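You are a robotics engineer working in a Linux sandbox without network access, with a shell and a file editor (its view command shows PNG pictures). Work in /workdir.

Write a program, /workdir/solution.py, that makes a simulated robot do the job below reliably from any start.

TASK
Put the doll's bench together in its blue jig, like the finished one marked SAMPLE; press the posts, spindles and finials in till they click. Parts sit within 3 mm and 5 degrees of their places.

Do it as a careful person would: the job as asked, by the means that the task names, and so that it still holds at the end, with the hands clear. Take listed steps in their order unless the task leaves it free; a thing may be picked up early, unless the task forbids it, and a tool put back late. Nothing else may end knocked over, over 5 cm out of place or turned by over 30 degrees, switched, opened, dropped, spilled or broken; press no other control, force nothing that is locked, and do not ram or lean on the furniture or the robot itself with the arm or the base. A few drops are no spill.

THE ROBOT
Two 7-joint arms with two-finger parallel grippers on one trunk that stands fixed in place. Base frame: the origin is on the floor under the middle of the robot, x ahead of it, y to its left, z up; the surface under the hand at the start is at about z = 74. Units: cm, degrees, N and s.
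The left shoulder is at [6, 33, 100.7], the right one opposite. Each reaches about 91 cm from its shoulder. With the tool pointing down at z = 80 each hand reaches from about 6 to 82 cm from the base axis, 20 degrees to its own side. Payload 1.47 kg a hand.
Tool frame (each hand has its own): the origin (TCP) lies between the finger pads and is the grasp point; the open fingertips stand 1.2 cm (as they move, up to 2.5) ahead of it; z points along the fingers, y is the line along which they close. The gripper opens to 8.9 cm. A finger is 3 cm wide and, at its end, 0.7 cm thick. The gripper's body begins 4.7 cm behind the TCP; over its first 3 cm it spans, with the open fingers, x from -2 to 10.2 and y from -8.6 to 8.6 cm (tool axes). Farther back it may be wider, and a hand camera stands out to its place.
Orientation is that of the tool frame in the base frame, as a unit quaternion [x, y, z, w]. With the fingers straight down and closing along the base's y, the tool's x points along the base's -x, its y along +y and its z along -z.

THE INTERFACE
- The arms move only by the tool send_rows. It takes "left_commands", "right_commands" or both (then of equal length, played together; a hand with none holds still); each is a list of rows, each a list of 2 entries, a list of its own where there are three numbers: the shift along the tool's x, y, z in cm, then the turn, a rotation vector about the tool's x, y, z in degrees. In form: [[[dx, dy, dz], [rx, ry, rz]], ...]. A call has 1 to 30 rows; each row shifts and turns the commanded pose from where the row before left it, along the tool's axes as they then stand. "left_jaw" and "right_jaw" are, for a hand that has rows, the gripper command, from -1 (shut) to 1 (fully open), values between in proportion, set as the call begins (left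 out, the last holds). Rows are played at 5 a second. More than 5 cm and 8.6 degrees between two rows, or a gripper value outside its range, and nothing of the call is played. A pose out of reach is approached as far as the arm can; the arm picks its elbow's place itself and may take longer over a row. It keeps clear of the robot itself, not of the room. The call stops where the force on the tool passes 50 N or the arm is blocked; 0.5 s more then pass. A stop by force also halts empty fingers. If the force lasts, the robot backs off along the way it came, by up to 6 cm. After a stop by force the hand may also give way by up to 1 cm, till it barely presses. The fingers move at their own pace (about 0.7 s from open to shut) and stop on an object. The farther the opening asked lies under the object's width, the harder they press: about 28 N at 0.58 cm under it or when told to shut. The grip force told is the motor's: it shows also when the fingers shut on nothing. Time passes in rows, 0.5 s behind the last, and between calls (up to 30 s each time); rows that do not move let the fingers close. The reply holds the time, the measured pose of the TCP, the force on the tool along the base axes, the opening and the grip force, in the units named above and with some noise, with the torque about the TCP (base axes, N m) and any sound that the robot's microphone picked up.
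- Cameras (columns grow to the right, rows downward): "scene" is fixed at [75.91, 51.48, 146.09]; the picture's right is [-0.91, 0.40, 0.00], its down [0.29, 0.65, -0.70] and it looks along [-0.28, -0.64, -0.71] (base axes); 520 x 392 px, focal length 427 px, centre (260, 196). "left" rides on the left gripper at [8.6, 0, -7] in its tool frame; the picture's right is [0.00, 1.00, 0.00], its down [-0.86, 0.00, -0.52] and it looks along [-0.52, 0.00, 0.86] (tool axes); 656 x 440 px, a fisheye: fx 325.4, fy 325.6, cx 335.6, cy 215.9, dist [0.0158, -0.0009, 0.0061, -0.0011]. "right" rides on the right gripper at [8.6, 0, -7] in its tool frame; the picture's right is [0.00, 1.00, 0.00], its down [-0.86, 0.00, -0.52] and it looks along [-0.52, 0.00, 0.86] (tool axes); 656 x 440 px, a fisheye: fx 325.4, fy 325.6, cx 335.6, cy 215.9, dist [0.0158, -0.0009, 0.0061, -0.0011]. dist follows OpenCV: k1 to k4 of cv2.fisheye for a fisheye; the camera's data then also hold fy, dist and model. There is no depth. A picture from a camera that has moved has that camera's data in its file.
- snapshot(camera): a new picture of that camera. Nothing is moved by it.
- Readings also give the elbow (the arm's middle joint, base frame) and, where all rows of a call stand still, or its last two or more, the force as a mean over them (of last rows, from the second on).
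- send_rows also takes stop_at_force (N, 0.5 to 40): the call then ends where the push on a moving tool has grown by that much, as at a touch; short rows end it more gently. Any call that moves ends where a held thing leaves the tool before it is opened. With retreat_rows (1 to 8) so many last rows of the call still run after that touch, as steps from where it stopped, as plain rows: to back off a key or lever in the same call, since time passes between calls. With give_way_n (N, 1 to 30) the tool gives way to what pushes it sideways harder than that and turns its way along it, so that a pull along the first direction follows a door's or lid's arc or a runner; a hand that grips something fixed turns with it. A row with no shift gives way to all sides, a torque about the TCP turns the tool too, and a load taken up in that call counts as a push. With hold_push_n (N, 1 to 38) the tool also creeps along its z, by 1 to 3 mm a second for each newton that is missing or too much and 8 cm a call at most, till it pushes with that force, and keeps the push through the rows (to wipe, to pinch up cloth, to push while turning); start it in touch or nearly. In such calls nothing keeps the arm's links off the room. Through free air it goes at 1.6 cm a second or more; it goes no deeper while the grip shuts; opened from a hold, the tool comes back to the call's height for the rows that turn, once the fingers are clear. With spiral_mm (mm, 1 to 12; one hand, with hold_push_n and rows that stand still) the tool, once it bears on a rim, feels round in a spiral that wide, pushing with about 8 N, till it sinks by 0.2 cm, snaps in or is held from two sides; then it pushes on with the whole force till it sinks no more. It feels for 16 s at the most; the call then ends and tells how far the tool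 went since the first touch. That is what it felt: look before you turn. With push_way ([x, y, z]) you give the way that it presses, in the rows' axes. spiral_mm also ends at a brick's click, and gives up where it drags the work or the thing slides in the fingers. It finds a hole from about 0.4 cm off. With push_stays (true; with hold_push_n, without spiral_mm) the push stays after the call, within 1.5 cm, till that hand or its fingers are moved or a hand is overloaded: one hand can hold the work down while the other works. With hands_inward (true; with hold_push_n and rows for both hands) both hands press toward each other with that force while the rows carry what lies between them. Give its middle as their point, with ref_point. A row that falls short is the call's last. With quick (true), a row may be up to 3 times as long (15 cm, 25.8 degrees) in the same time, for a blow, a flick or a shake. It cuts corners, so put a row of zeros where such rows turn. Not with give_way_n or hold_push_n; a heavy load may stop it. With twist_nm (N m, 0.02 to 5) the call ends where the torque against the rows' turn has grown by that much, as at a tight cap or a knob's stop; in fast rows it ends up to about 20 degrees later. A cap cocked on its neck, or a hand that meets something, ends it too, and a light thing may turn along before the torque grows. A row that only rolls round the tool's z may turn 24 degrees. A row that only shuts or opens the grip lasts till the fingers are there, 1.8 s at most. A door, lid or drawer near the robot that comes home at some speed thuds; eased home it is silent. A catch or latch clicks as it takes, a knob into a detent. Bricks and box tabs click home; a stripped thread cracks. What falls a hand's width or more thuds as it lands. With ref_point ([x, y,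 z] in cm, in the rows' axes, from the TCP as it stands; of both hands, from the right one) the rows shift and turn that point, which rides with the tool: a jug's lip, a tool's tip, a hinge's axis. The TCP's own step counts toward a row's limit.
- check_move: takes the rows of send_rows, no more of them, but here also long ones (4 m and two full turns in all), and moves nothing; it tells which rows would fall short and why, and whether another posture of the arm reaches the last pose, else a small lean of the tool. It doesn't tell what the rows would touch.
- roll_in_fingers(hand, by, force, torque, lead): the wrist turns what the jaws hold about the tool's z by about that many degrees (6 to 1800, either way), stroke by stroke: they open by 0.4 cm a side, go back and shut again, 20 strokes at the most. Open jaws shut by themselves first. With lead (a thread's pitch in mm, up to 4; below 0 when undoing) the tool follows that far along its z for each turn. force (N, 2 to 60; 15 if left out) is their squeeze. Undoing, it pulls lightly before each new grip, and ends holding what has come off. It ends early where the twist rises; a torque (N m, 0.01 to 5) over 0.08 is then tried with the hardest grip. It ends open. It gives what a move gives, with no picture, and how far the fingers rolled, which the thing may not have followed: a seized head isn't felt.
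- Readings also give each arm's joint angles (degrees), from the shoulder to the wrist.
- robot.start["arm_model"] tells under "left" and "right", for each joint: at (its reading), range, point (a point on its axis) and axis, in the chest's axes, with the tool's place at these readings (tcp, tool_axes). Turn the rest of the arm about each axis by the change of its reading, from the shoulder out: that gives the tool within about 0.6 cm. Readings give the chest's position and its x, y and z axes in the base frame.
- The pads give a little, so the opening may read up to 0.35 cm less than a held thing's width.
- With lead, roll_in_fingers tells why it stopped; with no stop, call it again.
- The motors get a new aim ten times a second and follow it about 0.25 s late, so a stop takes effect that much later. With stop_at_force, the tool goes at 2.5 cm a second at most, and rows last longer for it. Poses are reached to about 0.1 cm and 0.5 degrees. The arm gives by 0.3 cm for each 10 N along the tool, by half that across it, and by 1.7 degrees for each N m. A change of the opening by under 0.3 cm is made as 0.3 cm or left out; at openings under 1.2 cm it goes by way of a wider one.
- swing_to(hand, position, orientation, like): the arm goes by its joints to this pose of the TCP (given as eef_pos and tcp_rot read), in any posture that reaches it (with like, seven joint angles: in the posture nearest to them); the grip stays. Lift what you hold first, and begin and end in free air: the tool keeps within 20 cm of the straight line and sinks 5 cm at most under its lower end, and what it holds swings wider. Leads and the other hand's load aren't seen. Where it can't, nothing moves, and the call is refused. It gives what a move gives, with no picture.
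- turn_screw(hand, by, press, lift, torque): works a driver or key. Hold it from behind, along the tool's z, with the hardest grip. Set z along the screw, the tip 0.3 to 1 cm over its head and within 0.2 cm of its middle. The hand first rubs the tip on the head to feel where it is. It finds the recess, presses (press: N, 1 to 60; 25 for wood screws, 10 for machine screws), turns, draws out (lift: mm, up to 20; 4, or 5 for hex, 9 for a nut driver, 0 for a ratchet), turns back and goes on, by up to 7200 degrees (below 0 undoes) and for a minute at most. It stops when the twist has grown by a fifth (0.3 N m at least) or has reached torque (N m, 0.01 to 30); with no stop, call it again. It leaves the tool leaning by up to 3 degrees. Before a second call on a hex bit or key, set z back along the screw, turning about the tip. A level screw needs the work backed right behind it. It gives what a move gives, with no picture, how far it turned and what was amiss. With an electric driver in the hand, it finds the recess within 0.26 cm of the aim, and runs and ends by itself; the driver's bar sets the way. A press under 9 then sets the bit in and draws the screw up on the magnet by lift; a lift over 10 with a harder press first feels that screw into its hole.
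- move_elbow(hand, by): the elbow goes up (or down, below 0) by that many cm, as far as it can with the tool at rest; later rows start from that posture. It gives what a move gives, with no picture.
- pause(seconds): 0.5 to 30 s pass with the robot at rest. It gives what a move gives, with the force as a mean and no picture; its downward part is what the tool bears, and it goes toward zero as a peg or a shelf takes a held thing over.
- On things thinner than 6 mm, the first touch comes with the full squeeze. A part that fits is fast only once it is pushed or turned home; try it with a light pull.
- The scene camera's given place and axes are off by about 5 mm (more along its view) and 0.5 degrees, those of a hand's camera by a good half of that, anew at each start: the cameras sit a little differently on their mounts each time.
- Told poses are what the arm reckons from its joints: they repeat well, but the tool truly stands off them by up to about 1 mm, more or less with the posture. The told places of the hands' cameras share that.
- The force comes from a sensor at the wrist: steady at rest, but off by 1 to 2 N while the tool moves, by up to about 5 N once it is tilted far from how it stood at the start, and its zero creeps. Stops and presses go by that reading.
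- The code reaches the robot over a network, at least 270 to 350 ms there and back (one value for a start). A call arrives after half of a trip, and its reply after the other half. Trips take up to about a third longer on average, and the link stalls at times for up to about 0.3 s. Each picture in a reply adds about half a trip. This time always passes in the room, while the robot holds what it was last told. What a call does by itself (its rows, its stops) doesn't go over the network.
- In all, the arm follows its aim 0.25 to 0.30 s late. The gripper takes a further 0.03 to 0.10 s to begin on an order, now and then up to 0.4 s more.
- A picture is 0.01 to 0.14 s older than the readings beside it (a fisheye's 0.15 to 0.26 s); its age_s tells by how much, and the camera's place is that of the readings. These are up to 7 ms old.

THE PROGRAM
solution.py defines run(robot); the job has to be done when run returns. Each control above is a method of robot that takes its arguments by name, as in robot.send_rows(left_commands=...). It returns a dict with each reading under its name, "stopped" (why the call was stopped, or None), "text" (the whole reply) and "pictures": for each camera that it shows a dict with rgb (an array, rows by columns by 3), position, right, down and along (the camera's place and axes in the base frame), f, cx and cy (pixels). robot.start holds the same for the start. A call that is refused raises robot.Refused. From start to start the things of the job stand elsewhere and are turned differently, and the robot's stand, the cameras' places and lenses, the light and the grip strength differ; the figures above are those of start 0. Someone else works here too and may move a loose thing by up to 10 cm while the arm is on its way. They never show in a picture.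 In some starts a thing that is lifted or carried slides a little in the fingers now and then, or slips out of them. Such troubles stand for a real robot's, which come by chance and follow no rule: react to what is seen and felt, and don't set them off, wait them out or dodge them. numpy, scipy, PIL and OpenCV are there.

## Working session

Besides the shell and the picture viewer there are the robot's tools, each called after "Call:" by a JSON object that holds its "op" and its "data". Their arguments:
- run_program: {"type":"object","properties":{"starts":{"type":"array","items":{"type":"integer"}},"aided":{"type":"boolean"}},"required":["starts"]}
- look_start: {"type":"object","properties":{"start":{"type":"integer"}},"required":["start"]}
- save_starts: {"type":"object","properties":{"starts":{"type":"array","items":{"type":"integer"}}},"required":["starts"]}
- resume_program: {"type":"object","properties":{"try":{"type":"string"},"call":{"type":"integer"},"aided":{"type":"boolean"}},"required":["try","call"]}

Start 0 reads:
time: 0.0
left_eef_pos: [42.56, 18.17, 107.2]
left_tcp_rot: [0.0, 1.0, 0.0, 0.001]
left_contact_force: [0.0, 0.0, 0.0]
left_wrist_torque: [0.0, 0.0, 0.0]
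left_finger_gap: 8.88
left_grasp_force: 0.1
left_joint angles: [38.8, -17.1, -14.3, 116.6, -4.2, 79.9, -154.0]
left_elbow: [3.9, 36.41, 130.18]
right_eef_pos: [49.82, -25.81, 101.62]
right_tcp_rot: [0.0, 1.0, 0.001, 0.001]
right_contact_force: [0.0, 0.0, 0.0]
right_wrist_torque: [0.0, 0.0, 0.0]
right_finger_gap: 8.88
right_grasp_force: 0.0
right_joint angles: [96.2, -32.3, -71.5, 114.3, -31.0, 78.7, -145.5]
right_elbow: [12.5, -46.6, 126.39]
chest position: [0.02, -0.0, 100.69]
chest axes: [[1.0, -0.0004, 0.0], [0.0004, 1.0, 0.0], [0.0, 0.0, 1.0]]
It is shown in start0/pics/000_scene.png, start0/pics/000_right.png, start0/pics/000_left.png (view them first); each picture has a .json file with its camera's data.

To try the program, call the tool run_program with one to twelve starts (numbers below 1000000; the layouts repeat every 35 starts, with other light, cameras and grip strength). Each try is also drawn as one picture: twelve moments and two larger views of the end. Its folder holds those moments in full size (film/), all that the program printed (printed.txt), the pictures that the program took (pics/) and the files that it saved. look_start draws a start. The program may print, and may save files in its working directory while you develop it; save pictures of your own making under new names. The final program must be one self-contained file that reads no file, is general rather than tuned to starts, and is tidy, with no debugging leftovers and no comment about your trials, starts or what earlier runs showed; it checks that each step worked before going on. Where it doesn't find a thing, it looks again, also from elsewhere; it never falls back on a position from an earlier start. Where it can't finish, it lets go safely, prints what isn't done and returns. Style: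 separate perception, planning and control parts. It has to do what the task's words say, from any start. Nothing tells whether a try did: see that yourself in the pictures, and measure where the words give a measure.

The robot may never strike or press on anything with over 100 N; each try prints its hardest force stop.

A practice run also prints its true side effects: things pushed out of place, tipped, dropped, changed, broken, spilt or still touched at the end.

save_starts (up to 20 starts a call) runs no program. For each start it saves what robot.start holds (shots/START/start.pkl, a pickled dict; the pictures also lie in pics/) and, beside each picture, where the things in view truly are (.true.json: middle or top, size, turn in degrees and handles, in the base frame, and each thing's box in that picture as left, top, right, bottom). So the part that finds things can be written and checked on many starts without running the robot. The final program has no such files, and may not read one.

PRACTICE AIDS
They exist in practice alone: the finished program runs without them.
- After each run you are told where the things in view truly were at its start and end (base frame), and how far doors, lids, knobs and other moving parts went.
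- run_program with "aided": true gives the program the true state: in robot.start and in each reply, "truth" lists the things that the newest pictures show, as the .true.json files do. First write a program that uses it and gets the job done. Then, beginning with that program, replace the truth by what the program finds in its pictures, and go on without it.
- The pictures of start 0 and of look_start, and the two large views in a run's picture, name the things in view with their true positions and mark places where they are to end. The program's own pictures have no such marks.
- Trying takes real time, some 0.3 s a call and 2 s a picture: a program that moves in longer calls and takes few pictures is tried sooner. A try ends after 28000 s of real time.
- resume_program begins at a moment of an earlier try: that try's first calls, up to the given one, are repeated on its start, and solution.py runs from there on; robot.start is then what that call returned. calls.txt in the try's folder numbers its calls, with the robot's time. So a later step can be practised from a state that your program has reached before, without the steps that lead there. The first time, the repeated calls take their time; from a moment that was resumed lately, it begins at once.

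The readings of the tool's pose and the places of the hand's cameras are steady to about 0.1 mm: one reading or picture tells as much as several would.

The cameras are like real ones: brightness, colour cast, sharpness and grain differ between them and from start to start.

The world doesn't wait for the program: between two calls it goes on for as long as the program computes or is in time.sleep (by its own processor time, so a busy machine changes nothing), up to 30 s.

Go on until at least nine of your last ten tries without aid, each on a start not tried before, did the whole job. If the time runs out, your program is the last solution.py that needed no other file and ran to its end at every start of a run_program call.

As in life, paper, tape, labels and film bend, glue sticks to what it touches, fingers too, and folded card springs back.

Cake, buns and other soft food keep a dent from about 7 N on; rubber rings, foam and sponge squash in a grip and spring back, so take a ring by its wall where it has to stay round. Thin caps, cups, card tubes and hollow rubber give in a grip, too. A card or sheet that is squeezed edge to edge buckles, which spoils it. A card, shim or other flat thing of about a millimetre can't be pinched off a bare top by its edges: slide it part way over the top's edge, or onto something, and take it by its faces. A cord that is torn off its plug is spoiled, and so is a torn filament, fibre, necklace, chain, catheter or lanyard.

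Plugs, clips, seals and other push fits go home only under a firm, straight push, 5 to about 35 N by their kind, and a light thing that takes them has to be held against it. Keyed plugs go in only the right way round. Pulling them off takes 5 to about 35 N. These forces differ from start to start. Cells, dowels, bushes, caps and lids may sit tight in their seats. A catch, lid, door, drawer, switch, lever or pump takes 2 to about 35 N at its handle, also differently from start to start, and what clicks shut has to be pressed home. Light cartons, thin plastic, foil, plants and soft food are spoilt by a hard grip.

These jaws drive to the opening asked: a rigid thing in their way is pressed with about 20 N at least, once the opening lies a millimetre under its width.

```bash
cd /workdir && ls -laR . | head -50 && cat start0/pics/*.json && nproc && free -g && python3 -c "import cv2, scipy, numpy; print(cv2.__version__, scipy.__version__, numpy.__version__)"; python3 --version
```

```text
.:
total 16
drwxr-xr-x  4 agent agent 4096 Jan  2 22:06 .
drwxr-xr-x 22 root  root  4096 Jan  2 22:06 ..
drwxr-xr-x  2 agent agent 4096 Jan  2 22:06 pics
drwxr-xr-x  3 agent agent 4096 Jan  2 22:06 start0

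./pics:
total 8
drwxr-xr-x 2 agent agent 4096 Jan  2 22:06 .
drwxr-xr-x 4 agent agent 4096 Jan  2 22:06 ..

./start0:
total 12
drwxr-xr-x 3 agent agent 4096 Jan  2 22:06 .
drwxr-xr-x 4 agent agent 4096 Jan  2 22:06 ..
drwxr-xr-x 2 agent agent 4096 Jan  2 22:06 pics

./start0/pics:
total 1148
drwxr-xr-x 2 agent agent   4096 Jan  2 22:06 .
drwxr-xr-x 3 agent agent   4096 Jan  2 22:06 ..
-rw-r--r-- 1 agent agent    270 Jan  1  1970 000_left.json
-rw-r--r-- 1 agent agent 384699 Jan  1  1970 000_left.png
-rw-r--r-- 1 agent agent    270 Jan  1  1970 000_right.json
-rw-r--r-- 1 agent agent 383135 Jan  1  1970 000_right.png
-rw-r--r-- 1 agent agent    195 Jan  1  1970 000_scene.json
-rw-r--r-- 1 agent agent 383815 Jan  1  1970 000_scene.png
{"position": [33.95, 18.24, 114.15], "right": [-0.0018, 1.0, -0.0004], "down": [0.8547, 0.0018, 0.5191], "along": [0.5191, 0.0006, -0.8547], "f": 325.4, "cx": 335.6, "cy": 215.9, "fy": 325.6, "dist": [0.0158, -0.0009, 0.0061, -0.0011], "model": "fisheye", "age_s": 0.23}{"position": [41.14, -25.84, 108.64], "right": [-0.001, 1.0, 0.003], "down": [0.8544, -0.0008, 0.5196], "along": [0.5196, 0.0031, -0.8544], "f": 325.4, "cx": 335.6, "cy": 215.9, "fy": 325.6, "dist": [0.0158, -0.0009, 0.0061, -0.0011], "model": "fisheye", "age_s": 0.241}{"position": [75.91, 51.48, 146.09], "right": [-0.9145, 0.4047, 0.0], "down": [0.2882, 0.6513, -0.7019], "along": [-0.284, -0.6419, -0.7122], "f": 427.3, "cx": 260.0, "cy": 196.0, "age_s": 0.069}2
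               total        used        free      shared  buff/cache   available
Mem:               3           0           3           0           0           3
Swap:              0           0           0
4.12.0 1.16.1 2.3.5
Python 3.13.15
```

View /workdir/start0/pics/000_scene.png

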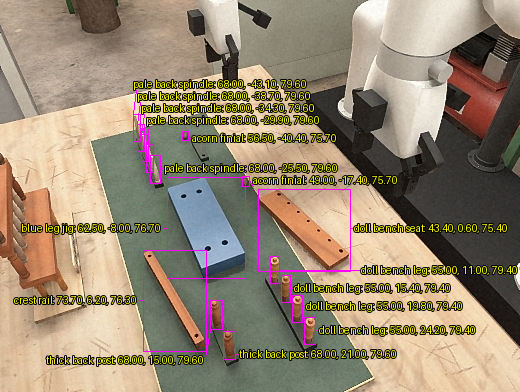

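View /workdir/start0/pics/000_right.png

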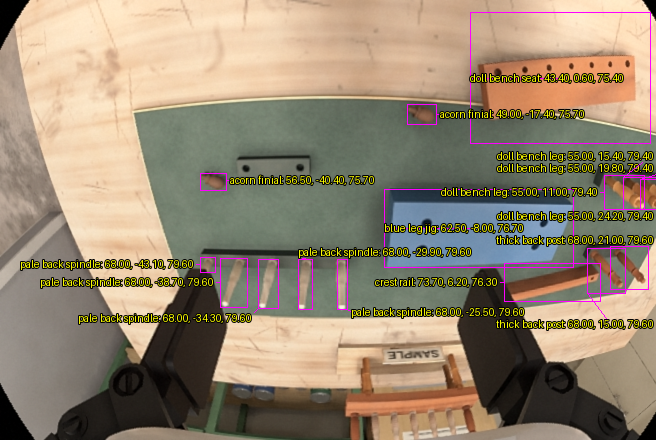

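View /workdir/start0/pics/000_left.png

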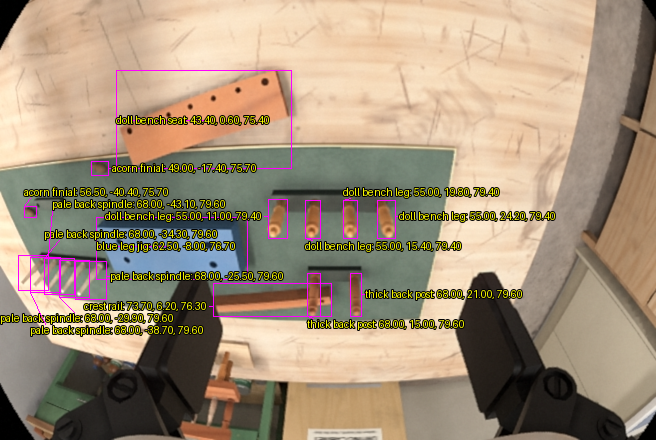

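Call:
{"op": "save_starts", "data": {"starts": [0,1,2,3,4,5,6,7,8,9,10,11,12,13,14,15,16,17,18,19]}}

```text
shots/0: start.pkl, pics/000_scene.true.json, pics/000_right.true.json, pics/000_left.true.json
shots/1: start.pkl, pics/000_scene.true.json, pics/000_right.true.json, pics/000_left.true.json
shots/2: start.pkl, pics/000_scene.true.json, pics/000_right.true.json, pics/000_left.true.json
shots/3: start.pkl, pics/000_scene.true.json, pics/000_right.true.json, pics/000_left.true.json
shots/4: start.pkl, pics/000_scene.true.json, pics/000_right.true.json, pics/000_left.true.json
shots/5: start.pkl, pics/000_scene.true.json, pics/000_right.true.json, pics/000_left.true.json
shots/6: start.pkl, pics/000_scene.true.json, pics/000_right.true.json, pics/000_left.true.json
shots/7: start.pkl, pics/000_scene.true.json, pics/000_right.true.json, pics/000_left.true.json
shots/8: start.pkl, pics/000_scene.true.json, pics/000_right.true.json, pics/000_left.true.json
shots/9: start.pkl, pics/000_scene.true.json, pics/000_right.true.json, pics/000_left.true.json
shots/10: start.pkl, pics/000_scene.true.json, pics/000_right.true.json, pics/000_left.true.json
shots/11: start.pkl, pics/000_scene.true.json, pics/000_right.true.json, pics/000_left.true.json
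shots/12: start.pkl, pics/000_scene.true.json, pics/000_right.true.json, pics/000_left.true.json
shots/13: start.pkl, pics/000_scene.true.json, pics/000_right.true.json, pics/000_left.true.json
shots/14: start.pkl, pics/000_scene.true.json, pics/000_right.true.json, pics/000_left.true.json
shots/15: start.pkl, pics/000_scene.true.json, pics/000_right.true.json, pics/000_left.true.json
shots/16: start.pkl, pics/000_scene.true.json, pics/000_right.true.json, pics/000_left.true.json
shots/17: start.pkl, pics/000_scene.true.json, pics/000_right.true.json, pics/000_left.true.json
shots/18: start.pkl, pics/000_scene.true.json, pics/000_right.true.json, pics/000_left.true.json
shots/19: start.pkl, pics/000_scene.true.json, pics/000_right.true.json, pics/000_left.true.json
```

```bash
cd /workdir && ls -R shots/0 && cat shots/0/pics/000_scene.true.json && python3 -c "
import pickle
s=pickle.load(open('shots/0/start.pkl','rb'))
for k,v in s.items():
    if k=='pictures':
        for c,p in v.items(): print(c,{a:(b if a!='rgb' else b.shape) for a,b in p.items()})
    else: print(k,':',v)
"
```

```text
shots/0:
pics
start.pkl

shots/0/pics:
000_left.json
000_left.png
000_left.true.json
000_right.json
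000_right.png
000_right.true.json
000_scene.json
000_scene.png
000_scene.true.json
{"time_s": 0.0, "things": [{"name": "blue leg jig", "centre": [62.5, -8.0, 76.7], "size": [24.0, 9.0, 3.4], "yaw": -90.0, "tilt": 0, "foot_top_z": [75.0, 78.4], "box": [167, 177, 245, 278]}, {"name": "doll bench leg", "centre": [55.0, 24.2, 79.4], "size": [1.6, 1.6, 8.9], "yaw": -90.0, "tilt": 0, "foot_top_z": [75.0, 83.9], "box": [304, 317, 315, 344]}, {"name": "doll bench leg", "centre": [55.0, 19.8, 79.4], "size": [1.6, 1.6, 8.9], "yaw": -90.0, "tilt": 0, "foot_top_z": [75.0, 83.9], "box": [292, 295, 302, 322]}, {"name": "doll bench leg", "centre": [55.0, 15.4, 79.4], "size": [1.6, 1.6, 8.9], "yaw": -90.0, "tilt": 0, "foot_top_z": [75.0, 83.9], "box": [281, 275, 290, 302]}, {"name": "doll bench leg", "centre": [55.0, 11.0, 79.4], "size": [1.6, 1.6, 8.9], "yaw": -90.0, "tilt": 0, "foot_top_z": [75.0, 83.9], "box": [270, 256, 279, 283]}, {"name": "doll bench seat", "centre": [43.4, 0.6, 75.4], "size": [23.0, 5.8, 1.6], "yaw": 103.0, "tilt": 6, "foot_top_z": [74.0, 76.7], "box": [258, 189, 350, 271]}, {"name": "crest rail", "centre": [73.7, 6.2, 76.3], "size": [22.6, 1.6, 2.6], "yaw": -81.0, "tilt": 0, "foot_top_z": [75.0, 77.6], "box": [143, 250, 206, 351]}, {"name": "pale back spindle", "centre": [68.0, -25.5, 79.6], "size": [1.2, 1.2, 8.9], "yaw": -90.0, "tilt": 0, "foot_top_z": [75.2, 84.1], "box": [150, 155, 160, 183]}, {"name": "pale back spindle", "centre": [68.0, -29.9, 79.6], "size": [1.2, 1.2, 8.9], "yaw": -90.0, "tilt": 0, "foot_top_z": [75.2, 84.1], "box": [146, 144, 153, 172]}, {"name": "pale back spindle", "centre": [68.0, -34.3, 79.6], "size": [1.2, 1.2, 8.9], "yaw": -90.0, "tilt": 0, "foot_top_z": [75.2, 84.1], "box": [141, 134, 148, 161]}, {"name": "pale back spindle", "centre":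 [68.0, -38.7, 79.6], "size": [1.2, 1.2, 8.9], "yaw": -90.0, "tilt": 0, "foot_top_z": [75.2, 84.1], "box": [137, 124, 144, 151]}, {"name": "pale back spindle", "centre": [68.0, -43.1, 79.6], "size": [1.2, 1.2, 8.9], "yaw": -90.0, "tilt": 0, "foot_top_z": [75.2, 84.1], "box": [133, 114, 140, 141]}, {"name": "thick back post", "centre": [68.0, 21.0, 79.6], "size": [1.5, 1.5, 8.9], "yaw": -90.0, "tilt": 0, "foot_top_z": [75.2, 84.1], "box": [223, 331, 235, 359]}, {"name": "thick back post", "centre": [68.0, 15.0, 79.6], "size": [1.5, 1.5, 8.9], "yaw": -90.0, "tilt": 0, "foot_top_z": [75.2, 84.1], "box": [210, 300, 222, 329]}, {"name": "acorn finial", "centre": [56.5, -40.4, 75.7], "size": [1.5, 1.5, 3.0], "yaw": -115.0, "tilt": 90, "foot_top_z": [75.0, 76.5], "box": [182, 131, 188, 140]}, {"name": "acorn finial", "centre": [49.0, -17.4, 75.7], "size": [1.5, 1.5, 3.0], "yaw": -109.0, "tilt": 90, "foot_top_z": [75.0, 76.5], "box": [242, 176, 249, 186]}]}stopped : None
text : time: 0.0
left_eef_pos: [42.56, 18.17, 107.2]
left_tcp_rot: [0.0, 1.0, 0.0, 0.001]
left_contact_force: [0.0, 0.0, 0.0]
left_wrist_torque: [0.0, 0.0, 0.0]
left_finger_gap: 8.88
left_grasp_force: 0.1
left_joint angles: [38.8, -17.1, -14.3, 116.6, -4.2, 79.9, -154.0]
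left_elbow: [3.9, 36.41, 130.18]
right_eef_pos: [49.82, -25.81, 101.62]
right_tcp_rot: [0.0, 1.0, 0.001, 0.001]
right_contact_force: [0.0, 0.0, 0.0]
right_wrist_torque: [0.0, 0.0, 0.0]
right_finger_gap: 8.88
right_grasp_force: 0.0
right_joint angles: [96.2, -32.3, -71.5, 114.3, -31.0, 78.7, -145.5]
right_elbow: [12.5, -46.6, 126.39]
chest position: [0.02, -0.0, 100.69]
chest axes: [[1.0, -0.0004, 0.0], [0.0004, 1.0, 0.0], [0.0, 0.0, 1.0]]
time : 0.0
left_eef_pos : [42.56, 18.17, 107.2]
left_tcp_rot : [0.0, 1.0, 0.0, 0.001]
left_contact_force : [0.0, 0.0, 0.0]
left_wrist_torque : [0.0, 0.0, 0.0]
left_finger_gap : 8.88
left_grasp_force : 0.1
left_joint angles : [38.8, -17.1, -14.3, 116.6, -4.2, 79.9, -154.0]
left_elbow : [3.9, 36.41, 130.18]
right_eef_pos : [49.82, -25.81, 101.62]
right_tcp_rot : [0.0, 1.0, 0.001, 0.001]
right_contact_force : [0.0, 0.0, 0.0]
right_wrist_torque : [0.0, 0.0, 0.0]
right_finger_gap : 8.88
right_grasp_force : 0.0
right_joint angles : [96.2, -32.3, -71.5, 114.3, -31.0, 78.7, -145.5]
right_elbow : [12.5, -46.6, 126.39]
chest position : [0.02, -0.0, 100.69]
chest axes : [[1.0, -0.0004, 0.0], [0.0004, 1.0, 0.0], [0.0, 0.0, 1.0]]
scene {'position': array([ 75.91,  51.48, 146.09]), 'right': array([-0.9145,  0.4047,  0.    ]), 'down': array([ 0.2882,  0.6513, -0.7019]), 'along': array([-0.284 , -0.6419, -0.7122]), 'f': 427.3, 'cx': 260.0, 'cy': 196.0, 'age_s': 0.069, 'rgb': (392, 520, 3)}
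right {'position': array([ 41.14, -25.84, 108.64]), 'right': array([-0.001,  1.   ,  0.003]), 'down': array([ 8.544e-01, -8.000e-04,  5.196e-01]), 'along': array([ 0.5196,  0.0031, -0.8544]), 'f': 325.4, 'cx': 335.6, 'cy': 215.9, 'fy': 325.6, 'dist': array([ 0.0158, -0.0009,  0.0061, -0.0011]), 'model': 'fisheye', 'age_s': 0.241, 'rgb': (440, 656, 3)}
left {'position': array([ 33.95,  18.24, 114.15]), 'right': array([-1.8e-03,  1.0e+00, -4.0e-04]), 'down': array([0.8547, 0.0018, 0.5191]), 'along': array([ 5.191e-01,  6.000e-04, -8.547e-01]), 'f': 325.4, 'cx': 335.6, 'cy': 215.9, 'fy': 325.6, 'dist': array([ 0.0158, -0.0009,  0.0061, -0.0011]), 'model': 'fisheye', 'age_s': 0.23, 'rgb': (440, 656, 3)}
arm_model : {'left': {'at': [38.85, -17.09, -14.26, 116.6, -4.21, 79.93, -154.03], 'range': [[-175.0, 175.0], [-116.0, 118.0], [-175.0, 175.0], [-3.0, 181.0], [-175.0, 175.0], [-95.0, 178.0], [-175.0, 175.0]], 'point': [[6.0, 33.0, 0.0], [6.0, 33.0, 0.0], [-0.71, 38.4, 28.01], [3.89, 36.36, 29.5], [35.68, 21.54, 31.18], [35.68, 21.54, 31.18], [42.53, 18.21, 21.49]], 'axis': [[0.0, 0.0, -1.0], [0.6272, 0.7788, 0.0], [0.2289, -0.1843, -0.9558], [0.4245, 0.9025, -0.0724], [-0.8858, 0.4305, 0.1733], [0.4371, 0.8994, -0.0001], [-0.0013, 0.0008, 1.0]], 'slides': [False, False, False, False, False, False, False], 'tcp': [42.55, 18.2, 6.51], 'tool_axes': [[-1.0, -0.0008, -0.0013], [-0.0008, 1.0, -0.0008], [0.0013, -0.0008, -1.0]]}, 'right': {'at': [96.22, -32.27, -71.47, 114.27, -31.0, 78.71, -145.54], 'range': [[-175.0, 175.0], [-116.0, 118.0], [-175.0, 175.0], [-3.0, 181.0], [-175.0, 175.0], [-95.0, 178.0], [-175.0, 175.0]], 'point': [[6.0, -33.0, 0.0], [6.0, -33.0, 0.0], [7.69, -48.55, 24.77], [12.49, -46.61, 25.66], [43.52, -30.16, 25.58], [43.52, -30.16, 25.58], [49.8, -25.84, 15.9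]], 'axis': [[0.0, 0.0, 1.0], [-0.9941, -0.1083, 0.0], [0.0578, -0.5308, 0.8455], [-0.4028, 0.7626, 0.5062], [0.809, 0.5553, -0.1928], [-0.5658, 0.8246, 0.001], [0.002, 0.0025, -1.0]], 'slides': [False, False, False, False, False, False, False], 'tcp': [49.83, -25.8, 0.92], 'tool_axes': [[-1.0, 0.0001, -0.002], [0.0001, 1.0, 0.0025], [0.002, 0.0025, -1.0]]}}
```

Call:
{"op": "save_starts", "data": {"starts": [20,21,22,23,24,25,26,27,28,29,30,31,32,33,34]}}

```text
shots/20: start.pkl, pics/000_scene.true.json, pics/000_right.true.json, pics/000_left.true.json
shots/21: start.pkl, pics/000_scene.true.json, pics/000_right.true.json, pics/000_left.true.json
shots/22: start.pkl, pics/000_scene.true.json, pics/000_right.true.json, pics/000_left.true.json
shots/23: start.pkl, pics/000_scene.true.json, pics/000_right.true.json, pics/000_left.true.json
shots/24: start.pkl, pics/000_scene.true.json, pics/000_right.true.json, pics/000_left.true.json
shots/25: start.pkl, pics/000_scene.true.json, pics/000_right.true.json, pics/000_left.true.json
shots/26: start.pkl, pics/000_scene.true.json, pics/000_right.true.json, pics/000_left.true.json
shots/27: start.pkl, pics/000_scene.true.json, pics/000_right.true.json, pics/000_left.true.json
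shots/28: start.pkl, pics/000_scene.true.json, pics/000_right.true.json, pics/000_left.true.json
shots/29: start.pkl, pics/000_scene.true.json, pics/000_right.true.json, pics/000_left.true.json
shots/30: start.pkl, pics/000_scene.true.json, pics/000_right.true.json, pics/000_left.true.json
shots/31: start.pkl, pics/000_scene.true.json, pics/000_right.true.json, pics/000_left.true.json
shots/32: start.pkl, pics/000_scene.true.json, pics/000_right.true.json, pics/000_left.true.json
shots/33: start.pkl, pics/000_scene.true.json, pics/000_right.true.json, pics/000_left.true.json
shots/34: start.pkl, pics/000_scene.true.json, pics/000_right.true.json, pics/000_left.true.json
```

```bash
cd /workdir && mkdir -p dev view && python3 -c "
import pickle,cv2,numpy as np
s=pickle.load(open('shots/0/start.pkl','rb'))
for c,p in s['pictures'].items():
    cv2.imwrite(f'view/s0_{c}.png',cv2.resize(p['rgb'][...,::-1],None,fx=2.5,fy=2.5,interpolation=cv2.INTER_CUBIC))
for k in range(3):
  ims=[]
  for i in range(12*k,12*k+12):
    if i>34: ims.append(ims[-1]*0); continue
    s=pickle.load(open(f'shots/{i}/start.pkl','rb'))
    im=s['pictures']['scene']['rgb'][...,::-1].copy()
    im=cv2.resize(im,(520,392))
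    cv2.putText(im,str(i),(5,25),0,0.9,(0,0,255),2)
    ims.append(im)
  cv2.imwrite(f'view/mont{k}.png',np.vstack([np.hstack(ims[r*4:r*4+4]) for r in range(3)]))
"
```

```text
(no output)
```

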